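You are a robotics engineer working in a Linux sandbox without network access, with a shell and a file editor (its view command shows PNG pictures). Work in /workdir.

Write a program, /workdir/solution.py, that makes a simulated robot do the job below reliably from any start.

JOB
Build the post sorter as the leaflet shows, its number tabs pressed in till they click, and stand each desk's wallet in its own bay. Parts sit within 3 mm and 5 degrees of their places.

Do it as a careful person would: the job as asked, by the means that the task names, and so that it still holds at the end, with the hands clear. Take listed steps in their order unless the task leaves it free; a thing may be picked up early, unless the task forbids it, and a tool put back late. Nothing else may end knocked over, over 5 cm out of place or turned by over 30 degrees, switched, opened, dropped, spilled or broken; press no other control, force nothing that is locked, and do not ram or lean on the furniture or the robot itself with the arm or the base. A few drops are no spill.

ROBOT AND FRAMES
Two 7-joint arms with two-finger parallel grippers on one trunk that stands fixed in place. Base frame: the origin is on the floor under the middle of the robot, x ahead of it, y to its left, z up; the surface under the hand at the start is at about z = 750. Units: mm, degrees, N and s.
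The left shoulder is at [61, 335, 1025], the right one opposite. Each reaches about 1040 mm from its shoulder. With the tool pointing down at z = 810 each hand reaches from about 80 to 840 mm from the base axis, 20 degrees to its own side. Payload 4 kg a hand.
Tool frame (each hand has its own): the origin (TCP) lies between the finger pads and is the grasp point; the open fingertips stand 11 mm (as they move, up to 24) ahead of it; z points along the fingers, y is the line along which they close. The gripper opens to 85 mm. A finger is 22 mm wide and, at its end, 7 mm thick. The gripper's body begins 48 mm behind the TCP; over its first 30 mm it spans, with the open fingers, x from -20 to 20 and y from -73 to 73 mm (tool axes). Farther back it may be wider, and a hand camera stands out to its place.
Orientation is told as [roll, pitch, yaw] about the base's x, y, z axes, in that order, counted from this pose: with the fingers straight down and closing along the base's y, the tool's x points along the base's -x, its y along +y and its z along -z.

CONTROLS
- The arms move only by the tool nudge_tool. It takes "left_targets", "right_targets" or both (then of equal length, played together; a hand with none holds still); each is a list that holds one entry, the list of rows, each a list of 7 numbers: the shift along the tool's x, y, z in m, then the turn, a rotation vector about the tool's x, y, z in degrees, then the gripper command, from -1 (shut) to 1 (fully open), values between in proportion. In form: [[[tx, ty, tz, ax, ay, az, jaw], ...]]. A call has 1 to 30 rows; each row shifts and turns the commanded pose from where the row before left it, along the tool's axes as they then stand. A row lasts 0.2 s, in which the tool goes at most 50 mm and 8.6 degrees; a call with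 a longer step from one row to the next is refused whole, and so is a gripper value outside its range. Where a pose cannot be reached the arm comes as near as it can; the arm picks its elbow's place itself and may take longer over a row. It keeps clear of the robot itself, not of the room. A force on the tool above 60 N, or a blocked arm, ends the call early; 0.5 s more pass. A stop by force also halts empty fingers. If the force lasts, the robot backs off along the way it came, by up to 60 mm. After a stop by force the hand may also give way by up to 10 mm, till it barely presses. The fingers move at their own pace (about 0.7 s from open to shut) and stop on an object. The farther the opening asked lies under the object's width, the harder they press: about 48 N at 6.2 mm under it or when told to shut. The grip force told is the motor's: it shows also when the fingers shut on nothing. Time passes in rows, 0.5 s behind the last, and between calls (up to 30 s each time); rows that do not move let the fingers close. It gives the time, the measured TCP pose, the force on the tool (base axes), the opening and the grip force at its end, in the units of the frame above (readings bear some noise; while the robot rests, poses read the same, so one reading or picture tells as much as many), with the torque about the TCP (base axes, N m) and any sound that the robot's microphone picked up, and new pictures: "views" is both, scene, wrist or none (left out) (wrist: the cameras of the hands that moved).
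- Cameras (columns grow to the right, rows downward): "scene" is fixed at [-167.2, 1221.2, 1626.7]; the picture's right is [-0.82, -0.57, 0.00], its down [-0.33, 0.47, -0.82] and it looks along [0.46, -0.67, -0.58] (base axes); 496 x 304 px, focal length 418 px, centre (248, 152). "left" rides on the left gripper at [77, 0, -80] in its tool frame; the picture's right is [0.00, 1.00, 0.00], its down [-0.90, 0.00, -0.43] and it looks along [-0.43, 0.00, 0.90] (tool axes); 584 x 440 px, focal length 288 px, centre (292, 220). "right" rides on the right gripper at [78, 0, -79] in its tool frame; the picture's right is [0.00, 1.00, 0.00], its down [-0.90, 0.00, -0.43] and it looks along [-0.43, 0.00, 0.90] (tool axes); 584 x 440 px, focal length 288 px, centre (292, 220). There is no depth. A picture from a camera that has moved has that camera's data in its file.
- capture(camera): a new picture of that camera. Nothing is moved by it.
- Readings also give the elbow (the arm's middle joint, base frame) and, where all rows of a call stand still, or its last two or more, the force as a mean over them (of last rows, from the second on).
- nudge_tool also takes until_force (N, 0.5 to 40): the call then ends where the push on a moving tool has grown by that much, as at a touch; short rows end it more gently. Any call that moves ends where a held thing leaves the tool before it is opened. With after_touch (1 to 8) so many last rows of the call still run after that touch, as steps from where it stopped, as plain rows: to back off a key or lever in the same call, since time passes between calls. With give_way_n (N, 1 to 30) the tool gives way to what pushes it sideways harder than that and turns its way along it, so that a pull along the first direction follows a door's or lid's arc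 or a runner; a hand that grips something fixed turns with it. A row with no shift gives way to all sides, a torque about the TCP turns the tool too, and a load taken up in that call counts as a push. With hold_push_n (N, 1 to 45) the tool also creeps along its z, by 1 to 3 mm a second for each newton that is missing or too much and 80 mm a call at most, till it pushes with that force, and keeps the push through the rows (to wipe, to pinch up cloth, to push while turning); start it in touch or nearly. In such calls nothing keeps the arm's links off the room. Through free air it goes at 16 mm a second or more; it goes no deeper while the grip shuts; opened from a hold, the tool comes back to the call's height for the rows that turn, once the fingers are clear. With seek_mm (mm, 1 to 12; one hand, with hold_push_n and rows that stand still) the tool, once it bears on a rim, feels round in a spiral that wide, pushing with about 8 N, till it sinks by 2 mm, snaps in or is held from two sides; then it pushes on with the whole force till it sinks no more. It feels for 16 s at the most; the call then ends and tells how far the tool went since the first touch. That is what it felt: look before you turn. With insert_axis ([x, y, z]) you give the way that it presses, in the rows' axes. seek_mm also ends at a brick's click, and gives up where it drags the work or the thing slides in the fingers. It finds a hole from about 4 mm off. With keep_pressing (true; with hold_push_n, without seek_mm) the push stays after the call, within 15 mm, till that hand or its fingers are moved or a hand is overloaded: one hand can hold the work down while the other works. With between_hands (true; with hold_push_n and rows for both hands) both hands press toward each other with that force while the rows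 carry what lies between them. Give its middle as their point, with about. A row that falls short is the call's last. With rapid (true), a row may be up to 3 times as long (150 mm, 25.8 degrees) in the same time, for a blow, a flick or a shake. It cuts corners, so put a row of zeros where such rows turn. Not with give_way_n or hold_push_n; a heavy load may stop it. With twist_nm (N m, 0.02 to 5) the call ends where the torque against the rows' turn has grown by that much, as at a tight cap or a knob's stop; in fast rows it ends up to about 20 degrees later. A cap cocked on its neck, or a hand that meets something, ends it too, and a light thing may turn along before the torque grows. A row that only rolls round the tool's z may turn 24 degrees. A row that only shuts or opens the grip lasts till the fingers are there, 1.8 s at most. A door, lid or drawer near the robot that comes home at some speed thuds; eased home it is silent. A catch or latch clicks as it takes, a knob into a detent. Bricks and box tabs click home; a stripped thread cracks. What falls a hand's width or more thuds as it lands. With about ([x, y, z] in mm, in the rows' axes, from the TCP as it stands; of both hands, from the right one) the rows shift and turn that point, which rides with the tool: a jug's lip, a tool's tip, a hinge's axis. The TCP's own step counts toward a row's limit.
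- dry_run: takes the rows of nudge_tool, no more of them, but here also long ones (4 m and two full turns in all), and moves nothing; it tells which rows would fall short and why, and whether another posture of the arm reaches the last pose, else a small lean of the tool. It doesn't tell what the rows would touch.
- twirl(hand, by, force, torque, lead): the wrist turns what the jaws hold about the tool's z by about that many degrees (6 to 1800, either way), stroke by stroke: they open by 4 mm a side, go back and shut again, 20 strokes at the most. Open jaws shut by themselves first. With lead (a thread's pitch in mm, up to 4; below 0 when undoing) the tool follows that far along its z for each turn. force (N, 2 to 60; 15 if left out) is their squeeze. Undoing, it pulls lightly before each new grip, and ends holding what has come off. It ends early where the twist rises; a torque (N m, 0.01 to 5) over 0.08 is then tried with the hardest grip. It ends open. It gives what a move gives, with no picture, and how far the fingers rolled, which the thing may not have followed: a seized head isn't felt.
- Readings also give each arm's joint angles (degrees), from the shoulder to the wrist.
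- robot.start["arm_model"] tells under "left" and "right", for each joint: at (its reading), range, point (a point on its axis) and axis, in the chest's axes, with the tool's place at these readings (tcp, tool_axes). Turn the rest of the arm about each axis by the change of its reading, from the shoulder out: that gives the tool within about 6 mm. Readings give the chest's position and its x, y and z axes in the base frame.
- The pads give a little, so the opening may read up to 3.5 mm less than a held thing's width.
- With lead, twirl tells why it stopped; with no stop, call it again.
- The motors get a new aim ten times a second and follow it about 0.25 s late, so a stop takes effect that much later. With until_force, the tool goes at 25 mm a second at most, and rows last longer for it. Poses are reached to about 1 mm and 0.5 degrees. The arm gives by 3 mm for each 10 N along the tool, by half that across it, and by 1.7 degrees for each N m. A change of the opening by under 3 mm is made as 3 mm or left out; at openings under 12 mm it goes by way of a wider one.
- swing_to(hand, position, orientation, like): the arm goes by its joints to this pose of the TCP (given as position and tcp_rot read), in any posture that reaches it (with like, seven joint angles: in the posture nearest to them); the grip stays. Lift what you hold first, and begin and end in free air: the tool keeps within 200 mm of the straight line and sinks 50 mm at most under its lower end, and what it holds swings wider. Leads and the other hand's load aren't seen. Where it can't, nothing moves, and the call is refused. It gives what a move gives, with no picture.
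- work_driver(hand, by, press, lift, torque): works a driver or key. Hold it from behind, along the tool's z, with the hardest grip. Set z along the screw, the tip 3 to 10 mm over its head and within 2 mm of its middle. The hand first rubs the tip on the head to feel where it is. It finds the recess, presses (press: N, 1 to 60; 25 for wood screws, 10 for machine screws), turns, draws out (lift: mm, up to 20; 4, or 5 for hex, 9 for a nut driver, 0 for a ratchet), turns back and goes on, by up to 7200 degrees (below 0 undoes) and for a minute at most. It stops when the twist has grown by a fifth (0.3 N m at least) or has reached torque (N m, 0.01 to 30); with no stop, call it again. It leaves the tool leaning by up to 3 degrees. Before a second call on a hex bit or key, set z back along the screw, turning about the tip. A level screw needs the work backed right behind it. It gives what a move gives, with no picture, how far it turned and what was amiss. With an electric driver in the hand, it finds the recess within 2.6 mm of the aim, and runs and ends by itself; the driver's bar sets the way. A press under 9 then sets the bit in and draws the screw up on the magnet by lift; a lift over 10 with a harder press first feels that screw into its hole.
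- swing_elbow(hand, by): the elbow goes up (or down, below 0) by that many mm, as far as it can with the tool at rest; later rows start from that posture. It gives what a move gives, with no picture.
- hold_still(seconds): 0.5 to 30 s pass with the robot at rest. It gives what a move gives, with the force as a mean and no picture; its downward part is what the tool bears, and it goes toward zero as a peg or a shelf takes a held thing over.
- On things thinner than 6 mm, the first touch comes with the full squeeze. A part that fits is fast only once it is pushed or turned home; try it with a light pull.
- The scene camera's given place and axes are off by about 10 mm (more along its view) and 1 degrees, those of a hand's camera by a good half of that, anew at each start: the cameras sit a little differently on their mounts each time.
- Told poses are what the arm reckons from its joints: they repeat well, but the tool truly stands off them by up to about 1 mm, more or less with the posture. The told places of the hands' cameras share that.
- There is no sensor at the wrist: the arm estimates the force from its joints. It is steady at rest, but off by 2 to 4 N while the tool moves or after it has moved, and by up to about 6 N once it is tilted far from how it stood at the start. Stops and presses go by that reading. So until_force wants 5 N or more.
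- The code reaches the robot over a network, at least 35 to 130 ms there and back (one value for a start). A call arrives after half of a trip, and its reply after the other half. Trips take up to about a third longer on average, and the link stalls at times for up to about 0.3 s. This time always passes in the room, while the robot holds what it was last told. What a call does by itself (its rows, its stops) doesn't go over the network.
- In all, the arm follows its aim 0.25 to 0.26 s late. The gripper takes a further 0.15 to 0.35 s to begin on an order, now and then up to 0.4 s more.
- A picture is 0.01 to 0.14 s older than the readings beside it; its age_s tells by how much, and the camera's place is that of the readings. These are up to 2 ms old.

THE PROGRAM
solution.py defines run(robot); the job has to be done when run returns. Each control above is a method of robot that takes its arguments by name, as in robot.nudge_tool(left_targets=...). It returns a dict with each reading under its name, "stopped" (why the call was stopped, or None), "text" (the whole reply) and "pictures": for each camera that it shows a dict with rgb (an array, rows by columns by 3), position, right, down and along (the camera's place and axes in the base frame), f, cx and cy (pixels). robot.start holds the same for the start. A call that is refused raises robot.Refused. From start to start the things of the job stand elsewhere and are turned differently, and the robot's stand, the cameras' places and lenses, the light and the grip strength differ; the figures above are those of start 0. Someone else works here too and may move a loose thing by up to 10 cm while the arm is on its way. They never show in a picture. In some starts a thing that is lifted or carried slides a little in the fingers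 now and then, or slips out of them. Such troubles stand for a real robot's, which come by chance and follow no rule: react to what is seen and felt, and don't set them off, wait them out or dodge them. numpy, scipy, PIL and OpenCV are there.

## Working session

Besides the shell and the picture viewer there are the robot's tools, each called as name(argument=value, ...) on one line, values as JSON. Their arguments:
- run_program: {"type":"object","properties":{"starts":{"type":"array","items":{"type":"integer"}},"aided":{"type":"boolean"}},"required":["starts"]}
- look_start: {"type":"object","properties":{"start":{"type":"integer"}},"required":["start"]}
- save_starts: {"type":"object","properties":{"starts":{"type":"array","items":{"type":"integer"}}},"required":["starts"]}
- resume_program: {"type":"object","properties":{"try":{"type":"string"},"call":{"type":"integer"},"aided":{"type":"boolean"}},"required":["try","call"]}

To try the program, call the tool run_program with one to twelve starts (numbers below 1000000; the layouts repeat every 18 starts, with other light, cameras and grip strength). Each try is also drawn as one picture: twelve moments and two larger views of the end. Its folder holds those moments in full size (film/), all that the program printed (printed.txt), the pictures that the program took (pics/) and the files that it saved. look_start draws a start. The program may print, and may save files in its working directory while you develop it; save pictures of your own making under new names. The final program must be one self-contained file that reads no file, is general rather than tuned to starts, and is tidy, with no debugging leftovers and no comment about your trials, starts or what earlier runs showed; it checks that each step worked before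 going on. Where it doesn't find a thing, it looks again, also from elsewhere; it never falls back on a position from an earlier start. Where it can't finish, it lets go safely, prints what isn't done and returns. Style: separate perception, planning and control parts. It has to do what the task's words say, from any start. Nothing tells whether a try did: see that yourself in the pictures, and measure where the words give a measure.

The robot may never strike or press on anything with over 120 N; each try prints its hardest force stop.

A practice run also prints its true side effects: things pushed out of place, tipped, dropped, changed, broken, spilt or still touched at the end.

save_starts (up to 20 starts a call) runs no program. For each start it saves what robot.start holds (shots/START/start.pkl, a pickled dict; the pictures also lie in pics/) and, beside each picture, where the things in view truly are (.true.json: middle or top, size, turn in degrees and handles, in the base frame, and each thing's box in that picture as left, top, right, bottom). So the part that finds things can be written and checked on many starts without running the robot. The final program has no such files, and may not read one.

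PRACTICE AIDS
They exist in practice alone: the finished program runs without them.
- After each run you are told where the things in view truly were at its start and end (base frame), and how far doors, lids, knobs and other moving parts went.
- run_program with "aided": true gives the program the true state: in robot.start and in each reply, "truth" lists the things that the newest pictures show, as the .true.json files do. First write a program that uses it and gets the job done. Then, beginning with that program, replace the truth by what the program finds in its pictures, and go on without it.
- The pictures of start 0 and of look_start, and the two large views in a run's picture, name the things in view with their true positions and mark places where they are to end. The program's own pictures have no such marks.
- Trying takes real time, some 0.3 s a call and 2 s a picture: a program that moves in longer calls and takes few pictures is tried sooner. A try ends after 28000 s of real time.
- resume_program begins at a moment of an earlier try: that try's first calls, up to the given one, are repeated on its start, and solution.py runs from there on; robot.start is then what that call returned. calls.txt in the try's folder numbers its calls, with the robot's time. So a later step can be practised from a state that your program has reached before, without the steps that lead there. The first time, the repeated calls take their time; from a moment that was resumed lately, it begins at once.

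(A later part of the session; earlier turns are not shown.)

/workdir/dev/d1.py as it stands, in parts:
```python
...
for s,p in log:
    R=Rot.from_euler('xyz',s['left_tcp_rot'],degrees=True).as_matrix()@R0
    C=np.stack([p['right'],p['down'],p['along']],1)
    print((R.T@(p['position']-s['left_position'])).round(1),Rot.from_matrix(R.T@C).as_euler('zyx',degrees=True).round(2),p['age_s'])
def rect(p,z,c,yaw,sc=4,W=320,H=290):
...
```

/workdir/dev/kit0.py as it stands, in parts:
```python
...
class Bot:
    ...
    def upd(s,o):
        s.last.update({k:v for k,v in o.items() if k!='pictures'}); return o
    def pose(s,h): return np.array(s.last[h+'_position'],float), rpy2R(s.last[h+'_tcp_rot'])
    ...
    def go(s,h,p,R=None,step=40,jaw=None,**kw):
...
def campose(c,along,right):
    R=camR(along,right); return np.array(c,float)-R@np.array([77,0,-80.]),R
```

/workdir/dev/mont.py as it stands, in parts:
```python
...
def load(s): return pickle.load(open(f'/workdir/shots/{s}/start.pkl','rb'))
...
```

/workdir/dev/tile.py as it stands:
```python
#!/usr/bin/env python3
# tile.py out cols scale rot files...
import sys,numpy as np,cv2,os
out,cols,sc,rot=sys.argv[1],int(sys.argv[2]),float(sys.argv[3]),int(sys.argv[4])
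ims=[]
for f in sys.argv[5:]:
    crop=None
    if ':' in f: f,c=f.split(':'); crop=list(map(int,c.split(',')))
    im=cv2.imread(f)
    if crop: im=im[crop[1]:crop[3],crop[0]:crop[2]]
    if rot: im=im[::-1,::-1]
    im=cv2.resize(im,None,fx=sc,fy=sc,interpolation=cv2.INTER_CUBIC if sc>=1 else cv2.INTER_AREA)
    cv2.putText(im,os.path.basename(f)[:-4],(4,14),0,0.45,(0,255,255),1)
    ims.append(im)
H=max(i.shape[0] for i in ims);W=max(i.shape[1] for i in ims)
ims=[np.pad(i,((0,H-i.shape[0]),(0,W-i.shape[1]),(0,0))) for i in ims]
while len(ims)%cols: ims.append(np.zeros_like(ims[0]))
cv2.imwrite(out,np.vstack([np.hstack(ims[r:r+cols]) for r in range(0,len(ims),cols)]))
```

View /workdir/v/a.png

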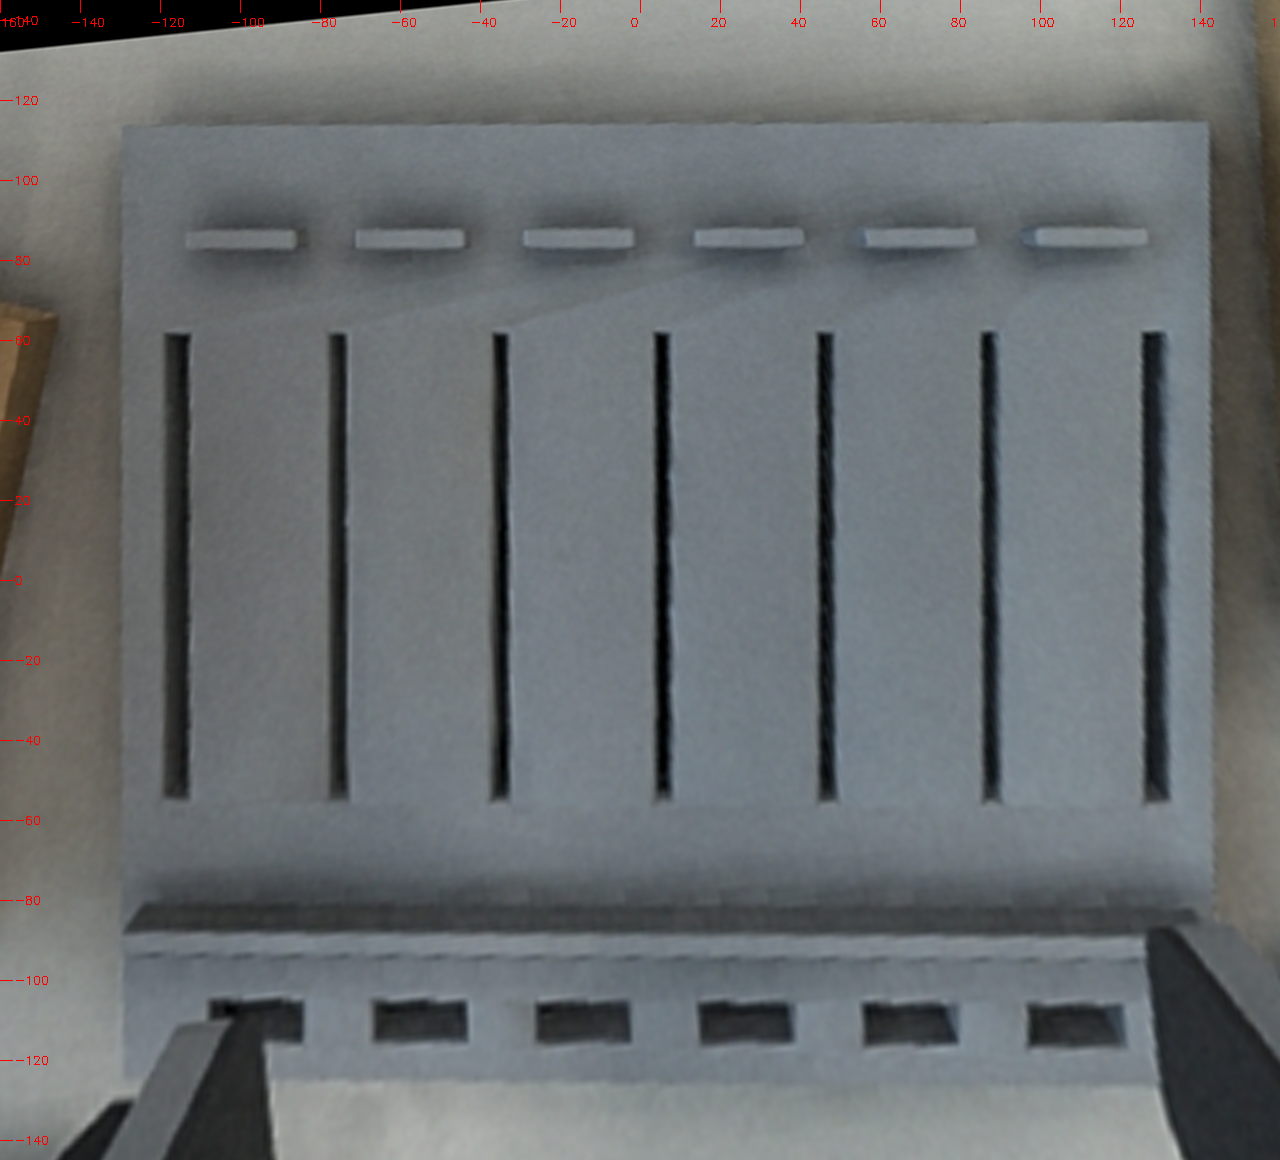

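```bash
cd /workdir; cat > dev/ef.py <<'E'
"""dev edge fitting with free geometry"""
import pickle,numpy as np,cv2
from scipy.spatial.transform import Rotation as Rot
from scipy.optimize import least_squares
from scipy.ndimage import map_coordinates
R0=np.diag([-1.,1,-1])
def Rz(a): return Rot.from_euler('z',a,degrees=True).as_matrix()
def rv(v): return Rot.from_rotvec(np.radians(v)).as_matrix()
CN=Rot.from_matrix(np.array([[0,1,0],[-0.9026,0,-0.4305],[-0.4305,0,0.9026]]).T).as_matrix()
class V:
    def __init__(s,st,p,mode='cam',h='left'):
        s.rgb=p['rgb']; s.g=cv2.GaussianBlur(p['rgb'].astype('f4'),(0,0),0.6); s.f=p['f']
        s.Rt=Rot.from_euler('xyz',st[h+'_tcp_rot'],degrees=True).as_matrix()@R0; s.pt=np.array(st[h+'_position'])
        s.C=Rot.from_matrix(np.stack([p['right'],p['down'],p['along']],1)).as_matrix(); s.c=np.array(p['position'])
        if mode=='tcp': s.C=s.Rt@CN; s.c=s.pt+s.Rt@np.array([75.6,1.1,-79.4])
        s.mask=cv2.dilate((cv2.GaussianBlur(p['rgb'].max(2),(0,0),3)<48).astype('u1'),np.ones((25,25)))
        s.mask[:235]=0
    def cam(s,he): return s.c+s.C@he[:3], s.C@rv(he[3:6])
    def proj(s,P,he):
        c,C=s.cam(he); X=(P-c)@C; x=X[:,:2]/X[:,2:]
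        x=x*(1+he[7]*(x**2).sum(1,keepdims=True))
        return x*s.f*(1+he[6])+[291.5,219.5]
def search(v,u,t,r,pol):
    n=np.stack([-t[:,1],t[:,0]],1); ds=np.arange(-r-1,r+1.01,0.5)
    pr=0
    for k in(-1.5,0,1.5):
        q=u[:,None]+n[:,None]*ds[None,:,None]+t[:,None]*k
        pr=pr+np.stack([map_coordinates(v.g[...,c],[q[...,1],q[...,0]],order=1,mode='nearest') for c in range(3)],-1)/3
    d=(pr[:,2:]-pr[:,:-2])
    g=np.where(pol[:,None]==0,np.linalg.norm(d,axis=2)/1.73,d.mean(2)*pol[:,None])
    i=np.clip(g[:,1:-1].argmax(1)+1,1,g.shape[1]-2); a=np.arange(len(u))
    l,m,rr=g[a,i-1],g[a,i],g[a,i+1]
    off=ds[1:-1][i]+0.5*0.5*(l-rr)/np.minimum(l-2*m+rr,-1e-6)
    ok=(m>3)&(m>=l)&(m>=rr)&(u[:,0]>5)&(u[:,0]<578)&(u[:,1]>5)&(u[:,1]<434)
    ui=np.clip(u.astype(int),0,[583,439]); ok&=v.mask[ui[:,1],ui[:,0]]==0
    return u+n*off[:,None],n,ok,m
def fit(views,segs,par,free,radii,vis=None,step=4,verbose=True):
    """segs(par)-> array (n,2,3) world, pol (n,); par dict incl 'he' entries"""
    HE=['hx','hy','hz','ha','hb','hc','hf','hk']
    for k in HE: par.setdefault(k,0.)
    S,pol=segs(par); idx=[];ts=[]
    for i,s in enumerate(S):
        L=np.linalg.norm(s[1]-s[0]); n=max(1,int(L/step)); m=min(1.5/L,0.4)
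        idx+= [i]*n; ts+=list(m+(1-2*m)*(np.arange(n)+.5)/n)
    idx=np.array(idx);ts=np.array(ts)[:,None]; pol=np.array(pol)[idx]
    def pts(p):
        S=segs(p)[0]; return S[idx,0]*(1-ts)+S[idx,1]*ts, S[idx,1]-S[idx,0]
    for r in radii:
        P,D=pts(par); he=np.array([par[k] for k in HE]); obs=[]
        for v in views:
            u=v.proj(P,he); t=v.proj(P+D/np.linalg.norm(D,axis=1,keepdims=True)*.1,he)-u; t/=np.linalg.norm(t,axis=1,keepdims=True)
            q,n,ok,m=search(v,u,t,r,pol)
            if vis: ok&=vis(v,par,P,idx)
            obs.append((q[ok],n[ok],ok))
        def res(x,split=False):
            p=dict(par);p.update(zip(free,x)); P=pts(p)[0]; he=np.array([p[k] for k in HE])
            o=[((v.proj(P[ok],he)-q)*n).sum(1) for v,(q,n,ok) in zip(views,obs)]
            return o if split else np.concatenate(o)
        sol=least_squares(res,[par[k] for k in free],loss='cauchy',f_scale=max(0.3,r/5),x_scale='jac',max_nfev=30)
        par.update(zip(free,sol.x))
    o=res(sol.x,True)
    if verbose:
        print({k:round(float(par[k]),4 if k in('hf','hk') else 2) for k in free}); print('med',[round(float(np.median(np.abs(x))),2) if len(x) else None for x in o])
    return par
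def draw(v,segs,par,sc=3):
    he=np.array([par.get(k,0) for k in ['hx','hy','hz','ha','hb','hc','hf','hk']])
    im=cv2.resize(v.rgb,None,fx=sc,fy=sc,interpolation=cv2.INTER_CUBIC)
    for s in segs(par)[0]:
        u=((v.proj(s,he)+.5)*sc-.5)*16
        if np.abs(u).max()<1e6: cv2.line(im,tuple(u[0].astype(int)),tuple(u[1].astype(int)),(255,0,255),1,cv2.LINE_AA,4)
    return im[...,::-1]
E
cat > dev/d2.py <<'E'
from ef import *
log=pickle.load(open('/workdir/runs/005_start0/log.pkl','rb'))[:14]
def segs(p):
    S=[];pol=[]
    def rect(x0,x1,y0,y1,z,po):
        c=[(x0,y0,z),(x1,y0,z),(x1,y1,z),(x0,y1,z)]
        for i in range(4): S.append((c[i],c[(i+1)%4]));pol.append(po)
    for k in range(-3,4):
        w=p['we'] if abs(k)==3 else p['w']; x=k*p['pitch']
        rect(x-w/2,x+w/2,p['y0'],p['y1'],0,1)
    for k in range(6):
        x=(k-2.5)*p['pitch']; rect(x-p['sw']/2,x+p['sw']/2,p['sy']-p['sd']/2,p['sy']+p['sd']/2,p['sz'],1)
    S=np.array(S,float)@(Rz(p['yaw'])@rv([p['rx'],p['ry'],0])).T+[p['x'],p['y'],p['z']]
    return S,pol
if __name__=='__main__':
  for mode in ['cam','tcp']:
    views=[V(s,p,mode) for s,p in log]
    par=dict(x=463,y=272,z=766,yaw=-96,rx=0,ry=0,pitch=42,w=4.6,we=6.6,y0=-51,y1=69.5,sw=24.6,sd=11,sy=-108.5,sz=0)
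    fit(views,segs,par,['x','y','z','yaw','hx','hy','hz','ha','hb','hc'],[12,12,8,5,3])
    fit(views,segs,par,['x','y','z','yaw','rx','ry','hx','hy','hz','ha','hb','hc','w','we','y1','sw','sd','sy','sz'],[3,2])
    fit(views,segs,par,['x','y','z','yaw','rx','ry','hx','hy','hz','ha','hb','hc','w','we','y1','sw','sd','sy','sz','hf','hk','pitch'],[3,2])
    pickle.dump(par,open(f'/workdir/v/par_{mode}.pkl','wb'))
  cv2.imwrite('/workdir/v/a.png',draw(views[7],segs,par,2))
E
cd dev; time python3 d2.py
```

```text
{'x': 462.27, 'y': 271.18, 'z': 768.56, 'yaw': -96.08, 'hx': -1.02, 'hy': -0.91, 'hz': -12.86, 'ha': 0.33, 'hb': -0.63, 'hc': -0.12}
med [0.32, 0.26, 0.21, 0.37, 0.44, 0.22, 0.49, 0.44, 0.4, 0.3, 0.27, 0.29, 0.25, 0.32]
{'x': 462.11, 'y': 271.24, 'z': 768.49, 'yaw': -96.11, 'rx': -0.16, 'ry': -0.08, 'hx': -0.93, 'hy': -0.72, 'hz': -12.81, 'ha': 0.36, 'hb': -0.65, 'hc': -0.08, 'w': 4.05, 'we': 6.19, 'y1': 68.98, 'sw': 24.34, 'sd': 10.51, 'sy': -107.9, 'sz': 0.49}
med [0.18, 0.12, 0.19, 0.24, 0.51, 0.14, 0.5, 0.22, 0.42, 0.29, 0.16, 0.22, 0.23, 0.34]
{'x': 462.24, 'y': 271.23, 'z': 768.87, 'yaw': -96.11, 'rx': -0.1, 'ry': -0.08, 'hx': -0.96, 'hy': -0.55, 'hz': -13.19, 'ha': 0.37, 'hb': -0.64, 'hc': -0.09, 'w': 4.05, 'we': 6.16, 'y1': 68.72, 'sw': 24.28, 'sd': 10.5, 'sy': -107.78, 'sz': 0.57, 'hf': 0.0029, 'hk': -0.0013, 'pitch': 41.91}
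med [0.18, 0.13, 0.19, 0.23, 0.51, 0.14, 0.45, 0.22, 0.46, 0.28, 0.23, 0.19, 0.21, 0.34]
{'x': 462.68, 'y': 271.59, 'z': 768.88, 'yaw': -96.03, 'hx': -1.26, 'hy': -1.2, 'hz': -13.26, 'ha': 0.26, 'hb': -0.58, 'hc': -0.14}
med [0.49, 0.35, 0.29, 0.23, 0.26, 0.21, 0.43, 0.44, 0.35, 0.41, 0.2, 0.28, 0.25, 0.33]
{'x': 462.51, 'y': 271.58, 'z': 768.76, 'yaw': -96.08, 'rx': -0.19, 'ry': 0.05, 'hx': -1.15, 'hy': -1.24, 'hz': -13.22, 'ha': 0.25, 'hb': -0.6, 'hc': -0.1, 'w': 4.06, 'we': 6.16, 'y1': 69.15, 'sw': 24.38, 'sd': 10.52, 'sy': -108.02, 'sz': 0.18}
med [0.37, 0.45, 0.14, 0.15, 0.31, 0.13, 0.35, 0.24, 0.41, 0.32, 0.16, 0.2, 0.19, 0.12]
{'x': 462.8, 'y': 271.55, 'z': 769.67, 'yaw': -96.06, 'rx': -0.12, 'ry': 0.04, 'hx': -1.21, 'hy': -0.68, 'hz': -13.98, 'ha': 0.31, 'hb': -0.59, 'hc': -0.11, 'w': 4.04, 'we': 6.12, 'y1': 68.52, 'sw': 24.23, 'sd': 10.45, 'sy': -107.68, 'sz': 0.22, 'hf': 0.0058, 'hk': -0.0001, 'pitch': 41.77}
med [0.38, 0.44, 0.13, 0.17, 0.29, 0.12, 0.25, 0.32, 0.42, 0.24, 0.22, 0.17, 0.18, 0.12]
real	0m9.483s
user	0m8.887s
sys	0m0.299s
```

```bash
cd /workdir
cat >> dev/kit0.py <<'E'
def Ry(a): return Rot.from_euler('y',a,degrees=True).as_matrix()
def Rx(a): return Rot.from_euler('x',a,degrees=True).as_matrix()
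def J(w): return float(np.clip(2*w/85-1,-1,1))
class Bot2(Bot):
    def __init__(s,robot):
        Bot.__init__(s,robot); s.yaw={'left':0,'right':0}; s.log=[]
    def shot(s,h):
        o=s.r.capture(camera=h); s.log.append((dict(s.last,pictures=None),o['pictures'][h],h))
        import pickle; pickle.dump(s.log,open('log.pkl','wb'))
    def turn(s,h,p,yaw,R=R0,**kw):
        y0=s.yaw[h]; n=max(1,int(np.ceil(abs(yaw-y0)/100))); p0=s.pose(h)[0]
        for i in range(1,n+1):
            t=i/n; o=s.go(h,p0+(np.array(p)-p0)*t,Rz(y0+(yaw-y0)*t)@R,**kw)
        s.yaw[h]=yaw; return o
    def grip(s,h,w):
        s.jaw[h]=J(w); o=s.upd(s.r.nudge_tool(**{h+'_targets':[[[0,0,0,0,0,0,s.jaw[h]]]]}))
        print('grip',w,o[h+'_width'],o[h+'_finger_force'],o[h+'_wrist_force']); return o
E
cat > solution.py <<'E'
exec(open('/workdir/dev/kit0.py').read())
def run(robot):
    b=Bot2(robot); L='left'
    b.turn(L,[478,472,950],-19); b.grip(L,22); b.shot(L)
    b.turn(L,[478,472,875],-19); b.shot(L)
    b.turn(L,[478,472,850],-19); b.shot(L)
    b.grip(L,0); b.shot(L)
    for z in [853,858,865,880]: b.turn(L,[478,472,z],-19)
    b.turn(L,[478,472,1050],-19); b.shot(L)
    b.turn(L,[450,200,1150],-10)
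    b.go('right',*campose([450,-40,1130],[0,1,-0.1],[-1,0,0])); b.shot('right')
    b.turn(L,[450,160,1190],-10); b.shot('right')
    b.turn(L,[450,200,1190],-100); b.shot('right')
    b.turn(L,[450,160,1100],-100); b.shot('right')
    b.turn(L,[450,160,1100],-190); b.shot('right')
    b.turn(L,[450,160,1100],-280); b.shot('right')
E
```

```text
(no output)
```

run_program(starts=[0])

```text
start 0: the program ran to its end; ended at 29 s after 28 calls; force stops 0; side effects: sorter wall5 is still touched; picture: runs/006_start0/film.png
truly, at the start (base frame, mm): sorter base middle [463.0, 272.0, 766.0], turned -96.0 degrees; bay divider middle [543.0, 659.0, 809.0], turned -109.0 degrees; end wall middle [532.0, 628.0, 809.0], turned -109.0 degrees; bay divider middle [521.0, 597.0, 809.0], turned -109.0 degrees; bay divider middle [510.0, 566.0, 809.0], turned -109.0 degrees; end wall middle [500.0, 534.0, 809.0], turned -109.0 degrees; bay divider middle [489.0, 503.0, 809.0], turned -109.0 degrees; bay divider middle [478.0, 472.0, 809.0], turned -109.0 degrees; comb rail middle [305.0, 543.0, 763.0], turned -91.0 degrees; red post wallet middle [518.0, -39.0, 811.0], turned -93.0 degrees; orange post wallet middle [514.0, -115.0, 811.0], turned -93.0 degrees; yellow post wallet middle [525.0, 75.0, 811.0], turned -93.0 degrees; green post wallet middle [516.0, -77.0, 811.0], turned -93.0 degrees; blue post wallet middle [522.0, 37.0, 811.0], turned -93.0 degrees; purple post wallet middle [520.0, -1.0, 811.0], turned -93.0 degrees; red number tab middle [435.0, -204.0, 757.0], turned -156.0 degrees
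truly, at the end (base frame, mm): sorter base middle [463.0, 272.0, 766.0], turned -96.0 degrees; bay divider middle [543.0, 659.0, 809.0], turned -109.0 degrees; end wall middle [532.0, 628.0, 809.0], turned -109.0 degrees; bay divider middle [521.0, 597.0, 809.0], turned -109.0 degrees; bay divider middle [510.0, 566.0, 809.0], turned -109.0 degrees; end wall middle [500.0, 534.0, 809.0], turned -109.0 degrees; bay divider middle [489.0, 503.0, 809.0], turned -109.0 degrees; bay divider middle [450.0, 161.0, 1060.0], turned -10.0 degrees; comb rail middle [305.0, 543.0, 763.0], turned -91.0 degrees; red post wallet middle [518.0, -39.0, 811.0], turned -93.0 degrees; orange post wallet middle [514.0, -115.0, 811.0], turned -93.0 degrees; yellow post wallet middle [525.0, 75.0, 811.0], turned -93.0 degrees; green post wallet middle [516.0, -77.0, 811.0], turned -93.0 degrees; blue post wallet middle [522.0, 37.0, 811.0], turned -93.0 degrees; purple post wallet middle [520.0, -1.0, 811.0], turned -93.0 degrees; red number tab middle [435.0, -204.0, 757.0], turned -156.0 degrees
left go [478. 472. 950.] -> [478.4 472.  950.1] err [0.4 0.  0.1] [ 0.16  0.16 -0.  ] [1.4, 0.2, -0.3] [0.0, 24.4, 26.8, 96.2, -12.0, 62.4, -130.6] None
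grip 22 22.1 0.0 [1.8, 0.1, 0.1]
left go [478. 472. 875.] -> [478.4 472.4 875.4] err [0.4 0.4 0.4] [-0.29 -0.22 -0.  ] [1.8, -3.4, -1.0] [-2.1, 30.2, 24.8, 102.9, -16.4, 50.3, -126.6] None
left go [478. 472. 850.] -> [477.3 471.  849.3] err [-0.7 -1.  -0.7] [ 0.13  0.06 -0.  ] [0.8, -0.3, -0.9] [-2.2, 32.7, 24.2, 104.7, -17.6, 46.3, -125.7] None
grip 0 4.0 44.0 [0.9, 0.0, -0.9]
left go [478. 472. 853.] -> [478.1 471.7 852.9] err [ 0.1 -0.3 -0.1] [ 0.13  0.06 -0.  ] [1.4, -1.9, 0.7] [-2.1, 32.5, 24.3, 104.2, -17.4, 47.0, -125.9] None
left go [478. 472. 858.] -> [478.4 472.4 858.5] err [0.4 0.4 0.5] [-0.29 -0.22 -0.  ] [0.0, -1.9, 1.7] [-2.5, 31.9, 24.3, 103.9, -17.6, 47.8, -125.4] None
left go [478. 472. 865.] -> [477.7 472.6 864.4] err [-0.3  0.6 -0.6] [0.03 0.09 0.  ] [-0.8, -1.9, -2.1] [-1.8, 31.5, 24.9, 103.4, -16.8, 48.9, -126.3] None
left go [478. 472. 880.] -> [478.7 471.  881.1] err [ 0.7 -1.   1.1] [0.03 0.09 0.  ] [0.6, -0.2, -1.5] [-1.1, 30.0, 25.6, 102.2, -16.0, 51.5, -127.2] None
left go [ 478.  472. 1050.] -> [ 477.1  471.9 1050. ] err [-0.9 -0.1  0. ] [0.07 0.19 0.  ] [-1.1, -1.0, -1.9] [1.9, 19.5, 29.8, 84.1, -9.6, 79.1, -132.7] None
left go [ 450.  200. 1150.] -> [ 450.2  200.3 1149.4] err [ 0.2  0.3 -0.6] [0. 0. 0.] [-0.2, -0.5, -1.1] [53.5, 16.3, 50.7, 73.4, -12.6, 96.0, -175.3] None
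right go [ 450.    68.3 1154.6] -> [ 450.3   68.1 1154.4] err [ 0.3 -0.2 -0.2] [ 0.29 -0.05  0.01] [-0.3, -0.6, 0.0] [-4.9, 85.7, -143.4, 94.1, 84.1, 83.6, 175.4] None
left go [ 450.  160. 1190.] -> [ 450.   159.9 1189.7] err [ 0.  -0.1 -0.3] [-0.02 -0.1  -0.1 ] [-0.1, -0.2, 0.6] [59.6, 21.8, 61.7, 62.1, -19.9, 106.1, -175.4] None
left go [ 450.  200. 1190.] -> [ 450.3  200.3 1190.9] err [0.3 0.3 0.9] [0.21 0.06 0.2 ] [0.5, -0.9, -1.7] [45.8, 16.0, 41.3, 64.1, -10.6, 103.6, -88.2] None
left go [ 450.  160. 1100.] -> [ 450.1  159.4 1099.2] err [ 0.1 -0.6 -0.8] [-0.31 -0.05 -0.2 ] [-0.9, -1.1, -0.1] [52.6, 17.3, 41.5, 79.8, -11.6, 87.1, -91.6] None
left go [ 450.  160. 1100.] -> [ 450.   159.7 1099.9] err [ 0.  -0.3 -0.1] [-0.05  0.31  0.1 ] [-0.1, -1.0, -0.6] [40.0, 15.9, 23.2, 78.8, -6.3, 86.9, -7.3] None
left go [ 450.  160. 1100.] -> [ 449.5  159.6 1100.9] err [-0.5 -0.4  0.9] [ 0.16 -0.23 -0.1 ] [-1.2, -1.9, -1.2] [30.3, 15.2, 9.1, 78.7, -2.1, 86.2, 78.8] None
```

```bash
cd /workdir; P=runs/006_start0/pics; L=($(ls $P/*left.png)); R=($(ls $P/*right.png)); python3 dev/tile.py v/a.png 3 1.05 0 ${L[1]} ${L[4]} ${L[5]} ${R[1]} ${R[2]} ${R[3]} ${R[4]} ${R[5]} ${R[6]}
```

```text
(no output)
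```

View /workdir/v/a.png

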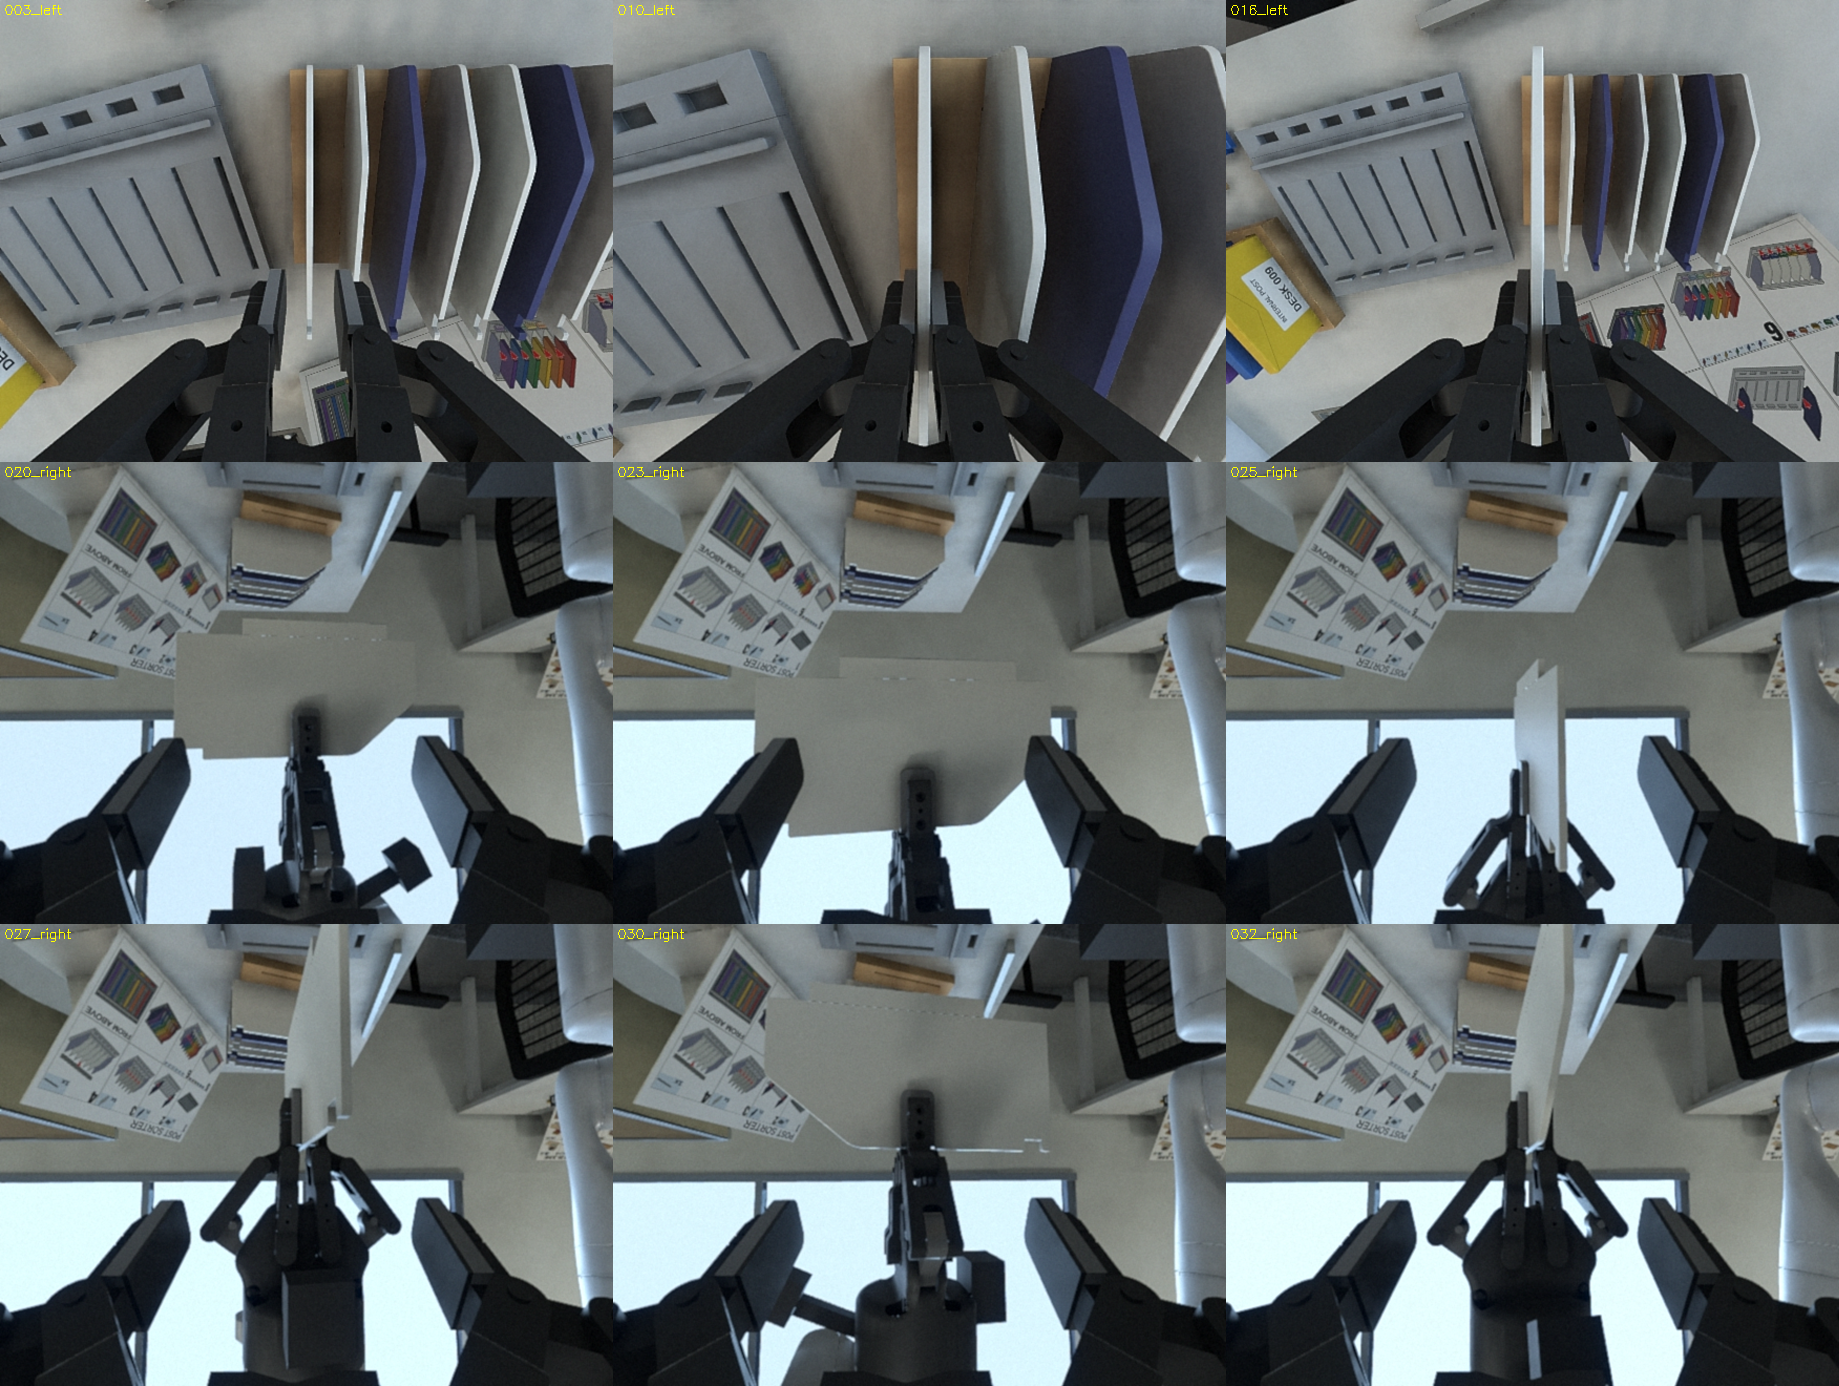

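```bash
cd /workdir; cat > solution.py <<'E'
exec(open('/workdir/dev/kit0.py').read())
def run(robot):
    b=Bot2(robot); L='left'
    b.grip('right',85)
    b.go('right',*campose([450,-140,1130],[0,1,0],[-1,0,0]))
    b.turn(L,[450,200,1090],-90); b.shot('right')
    for w in [45,20,0]:
        b.grip(L,w); b.shot('right')
    b.turn(L,[450,200,1090],-180); b.shot('right')
    b.turn(L,[450,200,1020],-180); b.shot('right')
    b.turn(L,[500,534,1000],-19); b.grip(L,22)
    b.turn(L,[500,534,850],-19)
    b.grip(L,0)
    for z in [880,1050]: b.turn(L,[500,534,z],-19)
    b.turn(L,[450,200,1150],-180); b.shot('right')
    b.turn(L,[450,60,1150],-180); b.shot('right')
    b.turn(L,[450,40,1170],-150); b.shot('right')
    b.turn(L,[450,40,1170],-210); b.shot('right')
    b.turn(L,[420,30,1210],-180); b.shot('right')
    b.turn(L,[450,60,1225],-100); b.shot('right')
    b.turn(L,[450,100,1225],-20); b.shot('right')
E
```

```text
(no output)
```

run_program(starts=[0])

```text
start 0: the program ran to its end; ended at 51 s after 36 calls; force stops 0; side effects: sorter wall6 is still touched; picture: runs/007_start0/film.png
truly, at the start (base frame, mm): sorter base middle [463.0, 272.0, 766.0], turned -96.0 degrees; bay divider middle [543.0, 659.0, 809.0], turned -109.0 degrees; end wall middle [532.0, 628.0, 809.0], turned -109.0 degrees; bay divider middle [521.0, 597.0, 809.0], turned -109.0 degrees; bay divider middle [510.0, 566.0, 809.0], turned -109.0 degrees; end wall middle [500.0, 534.0, 809.0], turned -109.0 degrees; bay divider middle [489.0, 503.0, 809.0], turned -109.0 degrees; bay divider middle [478.0, 472.0, 809.0], turned -109.0 degrees; comb rail middle [305.0, 543.0, 763.0], turned -91.0 degrees; red post wallet middle [518.0, -39.0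, 811.0], turned -93.0 degrees; orange post wallet middle [514.0, -115.0, 811.0], turned -93.0 degrees; yellow post wallet middle [525.0, 75.0, 811.0], turned -93.0 degrees; green post wallet middle [516.0, -77.0, 811.0], turned -93.0 degrees; blue post wallet middle [522.0, 37.0, 811.0], turned -93.0 degrees; purple post wallet middle [520.0, -1.0, 811.0], turned -93.0 degrees; red number tab middle [435.0, -204.0, 757.0], turned -156.0 degrees
truly, at the end (base frame, mm): sorter base middle [463.0, 272.0, 766.0], turned -96.0 degrees; bay divider middle [543.0, 659.0, 809.0], turned -109.0 degrees; end wall middle [532.0, 628.0, 809.0], turned -109.0 degrees; bay divider middle [521.0, 597.0, 809.0], turned -109.0 degrees; bay divider middle [510.0, 566.0, 809.0], turned -109.0 degrees; end wall middle [456.0, 100.0, 1183.0], turned -108.0 degrees; bay divider middle [489.0, 503.0, 809.0], turned -109.0 degrees; bay divider middle [478.0, 472.0, 809.0], turned -109.0 degrees; comb rail middle [305.0, 543.0, 763.0], turned -91.0 degrees; red post wallet middle [518.0, -39.0, 811.0], turned -93.0 degrees; orange post wallet middle [514.0, -115.0, 811.0], turned -93.0 degrees; yellow post wallet middle [525.0, 75.0, 811.0], turned -93.0 degrees; green post wallet middle [516.0, -77.0, 811.0], turned -93.0 degrees; blue post wallet middle [522.0, 37.0, 811.0], turned -93.0 degrees; purple post wallet middle [520.0, -1.0, 811.0], turned -93.0 degrees; red number tab middle [435.0, -204.0, 757.0], turned -156.0 degrees
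 0.0 34.9 [-2.2, 0.5, 0.1]
left go [ 450.  200. 1090.] -> [ 449.6  199.9 1090.1] err [-0.4 -0.1  0.1] [ 0.1 -0.3  0.2] [0.5, -2.5, 0.8] [15.2, 13.5, -4.2, 82.9, 1.2, 83.4, -19.6] None
left go [ 450.  200. 1020.] -> [ 450.   199.6 1019.5] err [ 0.  -0.4 -0.5] [-0.2  0.2 -0.2] [0.0, -1.2, 0.2] [14.8, 15.9, -4.4, 92.8, 1.0, 71.4, -19.1] None
left go [ 475.   366.8 1009.8] -> [ 474.3  367.3 1010. ] err [-0.7  0.5  0.2] [-0.03 -0.2   0.1 ] [-0.7, -0.3, -0.1] [6.2, 16.6, 15.4, 94.1, -4.7, 69.8, -70.4] None
left go [ 500.  534. 1000.] -> [ 500.3  533.8 1000.2] err [ 0.3 -0.2  0.2] [-0.06  0.13  0.4 ] [-1.8, -1.4, 0.3] [-3.0, 28.3, 35.2, 82.0, -16.5, 75.0, -122.1] None
grip 22 22.1 0.0 [-0.3, 0.0, -0.7]
left go [500. 534. 850.] -> [500.2 534.8 849.6] err [ 0.2  0.8 -0.4] [-0.06  0.13  0.4 ] [0.1, -1.8, -1.5] [-5.5, 38.6, 31.1, 95.4, -23.8, 52.9, -115.7] None
grip 0 6.0 46.5 [-0.6, -1.4, -0.9]
left go [500. 534. 880.] -> [499.5 534.3 880.4] err [-0.5  0.3  0.4] [ 0.16 -0.16 -0.2 ] [0.5, -0.4, -1.9] [-4.4, 35.7, 32.5, 94.1, -22.0, 56.5, -116.6] None
left go [ 500.  534. 1050.] -> [ 500.3  533.  1049.7] err [ 0.3 -1.  -0.3] [ 0.16 -0.16 -0.1 ] [1.6, 0.0, -1.9] [-2.4, 26.4, 36.8, 75.7, -15.6, 82.7, -122.7] None
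left go [ 475.2  366.5 1099.8] -> [ 475.8  366.1 1100.3] err [ 0.7 -0.4  0.5] [0.02 0.1  0.2 ] [-0.4, -0.7, -0.9] [8.2, 14.3, 18.0, 80.3, -4.4, 86.1, -71.1] None
left go [ 450.  200. 1150.] -> [ 450.   200.1 1150.4] err [0.  0.1 0.4] [-0.2 -0.2 -0.3] [-1.4, -0.4, -0.7] [17.7, 13.3, -0.5, 72.1, 0.0, 94.4, -17.9] None
left go [ 450.   60. 1150.] -> [ 450.9   61.2 1149.3] err [ 0.9  1.2 -0.7] [ 0.1  0.1 -0. ] [0.3, 0.6, -2.3] [31.9, 23.1, -4.3, 58.4, 1.7, 98.7, -35.6] None
left go [ 450.   40. 1170.] -> [ 450.3   39.8 1171.2] err [ 0.3 -0.2  1.2] [0.  0.  0.5] [-2.0, -1.5, -0.5] [37.2, 25.5, 1.4, 50.5, -0.6, 104.0, -66.6] None
left go [ 450.   40. 1170.] -> [ 449.9   40.  1169.5] err [-0.1  0.  -0.5] [ 0.17 -0.1  -0.2 ] [-0.8, -0.2, -1.3] [31.5, 25.9, -10.3, 50.7, 4.8, 103.8, -9.5] None
left go [ 420.   30. 1210.] -> [ 419.4   30.2 1209.1] err [-0.6  0.2 -0.9] [-0.3  0.  -0.1] [1.7, 0.1, -2.7] [37.2, 24.4, -4.9, 45.0, 1.9, 110.4, -40.9] None
left go [ 450.   60. 1225.] -> [ 444.8   58.6 1224.3] err [-5.2 -1.4 -0.7] [ 0.41  1.55 -2.2 ] [-13.1, 0.6, -0.5] [38.7, 27.6, 10.3, 36.8, -5.8, 117.4, -109.9] None
left go [ 450.  100. 1225.] -> [ 454.   100.3 1226. ] err [4.  0.3 1. ] [-0.36 -1.36  2.3 ] [-1.6, -0.8, -2.0] [57.0, 26.6, 58.6, 46.7, -25.3, 114.9, -175.4] None
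```

```bash
cd /workdir/dev; cat > d3.py <<'E'
from ef import *
log=pickle.load(open('/workdir/runs/007_start0/log.pkl','rb'))
def tool(st): return Rot.from_euler('xyz',st['left_tcp_rot'],degrees=True).as_matrix()@R0,np.array(st['left_position'])
# outline in plate coords (y to the back, z up), origin centre of bbox
def outline(p):
    return [(p['t0'],-54.5),(p['t1'],-54.5),(p['t1'],p['zb']),(p['yb'],p['zb']),(p['yb'],p['zt']),(p['n1'],p['zt']),(p['n1'],p['zn']),(p['n0'],p['zn']),(p['n0'],p['zt']),(p['ys'],p['zt']),(p['yf'],p['zf']),(p['yf'],p['zb']),(p['t0'],p['zb'])]
def rect(v,he,o,ex,ey,W,H,sc):
    xs=(np.arange(int(W*sc))/sc-W/2); ys=-(np.arange(int(H*sc))/sc-H/2)
    X,Y=np.meshgrid(xs,ys); P=o+X.reshape(-1,1)*ex+Y.reshape(-1,1)*ey
    u=v.proj(P,he).reshape(*X.shape,2).astype('f4')
    im=cv2.remap(v.rgb,u[...,0],u[...,1],cv2.INTER_CUBIC)
    im=(255*(im/255.)**0.6).astype('u1')
    for x in range(-200,201,20):
        cv2.line(im,(int((x+W/2)*sc),0),(int((x+W/2)*sc),8),(255,0,0)); cv2.putText(im,str(x),(int((x+W/2)*sc)-10,20),0,.35,(255,0,0))
        cv2.line(im,(0,int((H/2-x)*sc)),(8,int((H/2-x)*sc)),(255,0,0)); cv2.putText(im,str(x),(10,int((H/2-x)*sc)+4),0,.35,(255,0,0))
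    return im[...,::-1]
if __name__=='__main__':
    he=np.zeros(8); ims=[]
    for i in [0,1,3,5]:
        st,p,h=log[i]; v=V(st,p,'cam','right'); R,t=tool(st)
        ims.append(rect(v,he,t+[0,0,60],np.array([1.,0,0]),np.array([0,0,1.]),220,220,2))
    top=np.hstack(ims); ims=[]
    for i in [6,7]:
        st,p,h=log[i]; v=V(st,p,'cam','right'); R,t=tool(st)
        ims.append(rect(v,he,t+R@[0,3,40],-R[:,0],-R[:,2],220,140,4))
    cv2.imwrite('/workdir/v/a.png',np.vstack([top,np.hstack(ims)]))
E
python3 d3.py
```

```text
(no output)
```

View /workdir/v/a.png

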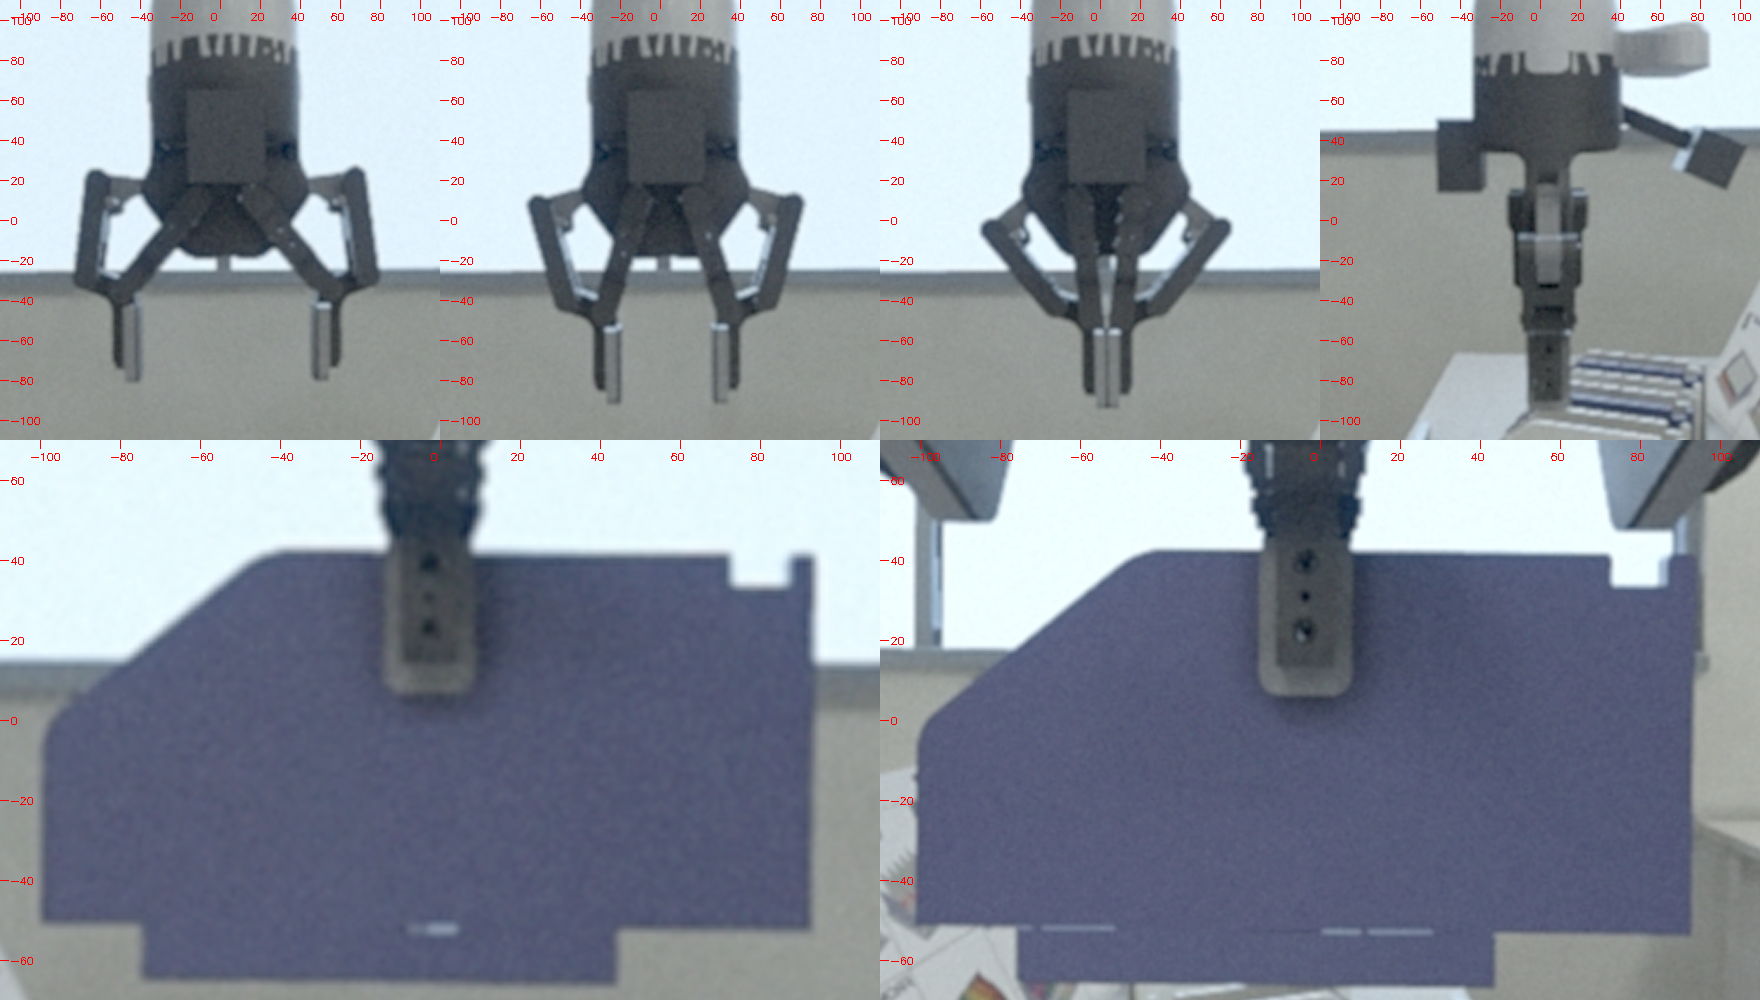

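```bash
cd /workdir
cat > solution.py <<'E'
exec(open('/workdir/dev/kit0.py').read())
def run(robot):
    b=Bot2(robot); L='left'
    b.turn(L,[470,272,890],-186)
    def st(row,pic=True):
        o=b.upd(robot.nudge_tool(left_targets=[[row+[1],[0]*6+[1]]])); b.shot(L)
    st([0]*6)
    for k in range(12): st([0,0.00025,0,0,0,0])
    for k in range(8): st([0,-0.00025,0,0,0,0])
    for k in range(7): st([0,0,0,0,0,0.15])
    for k in range(5): st([0,0,0,0,0,-0.15])
E
```

```text
(no output)
```

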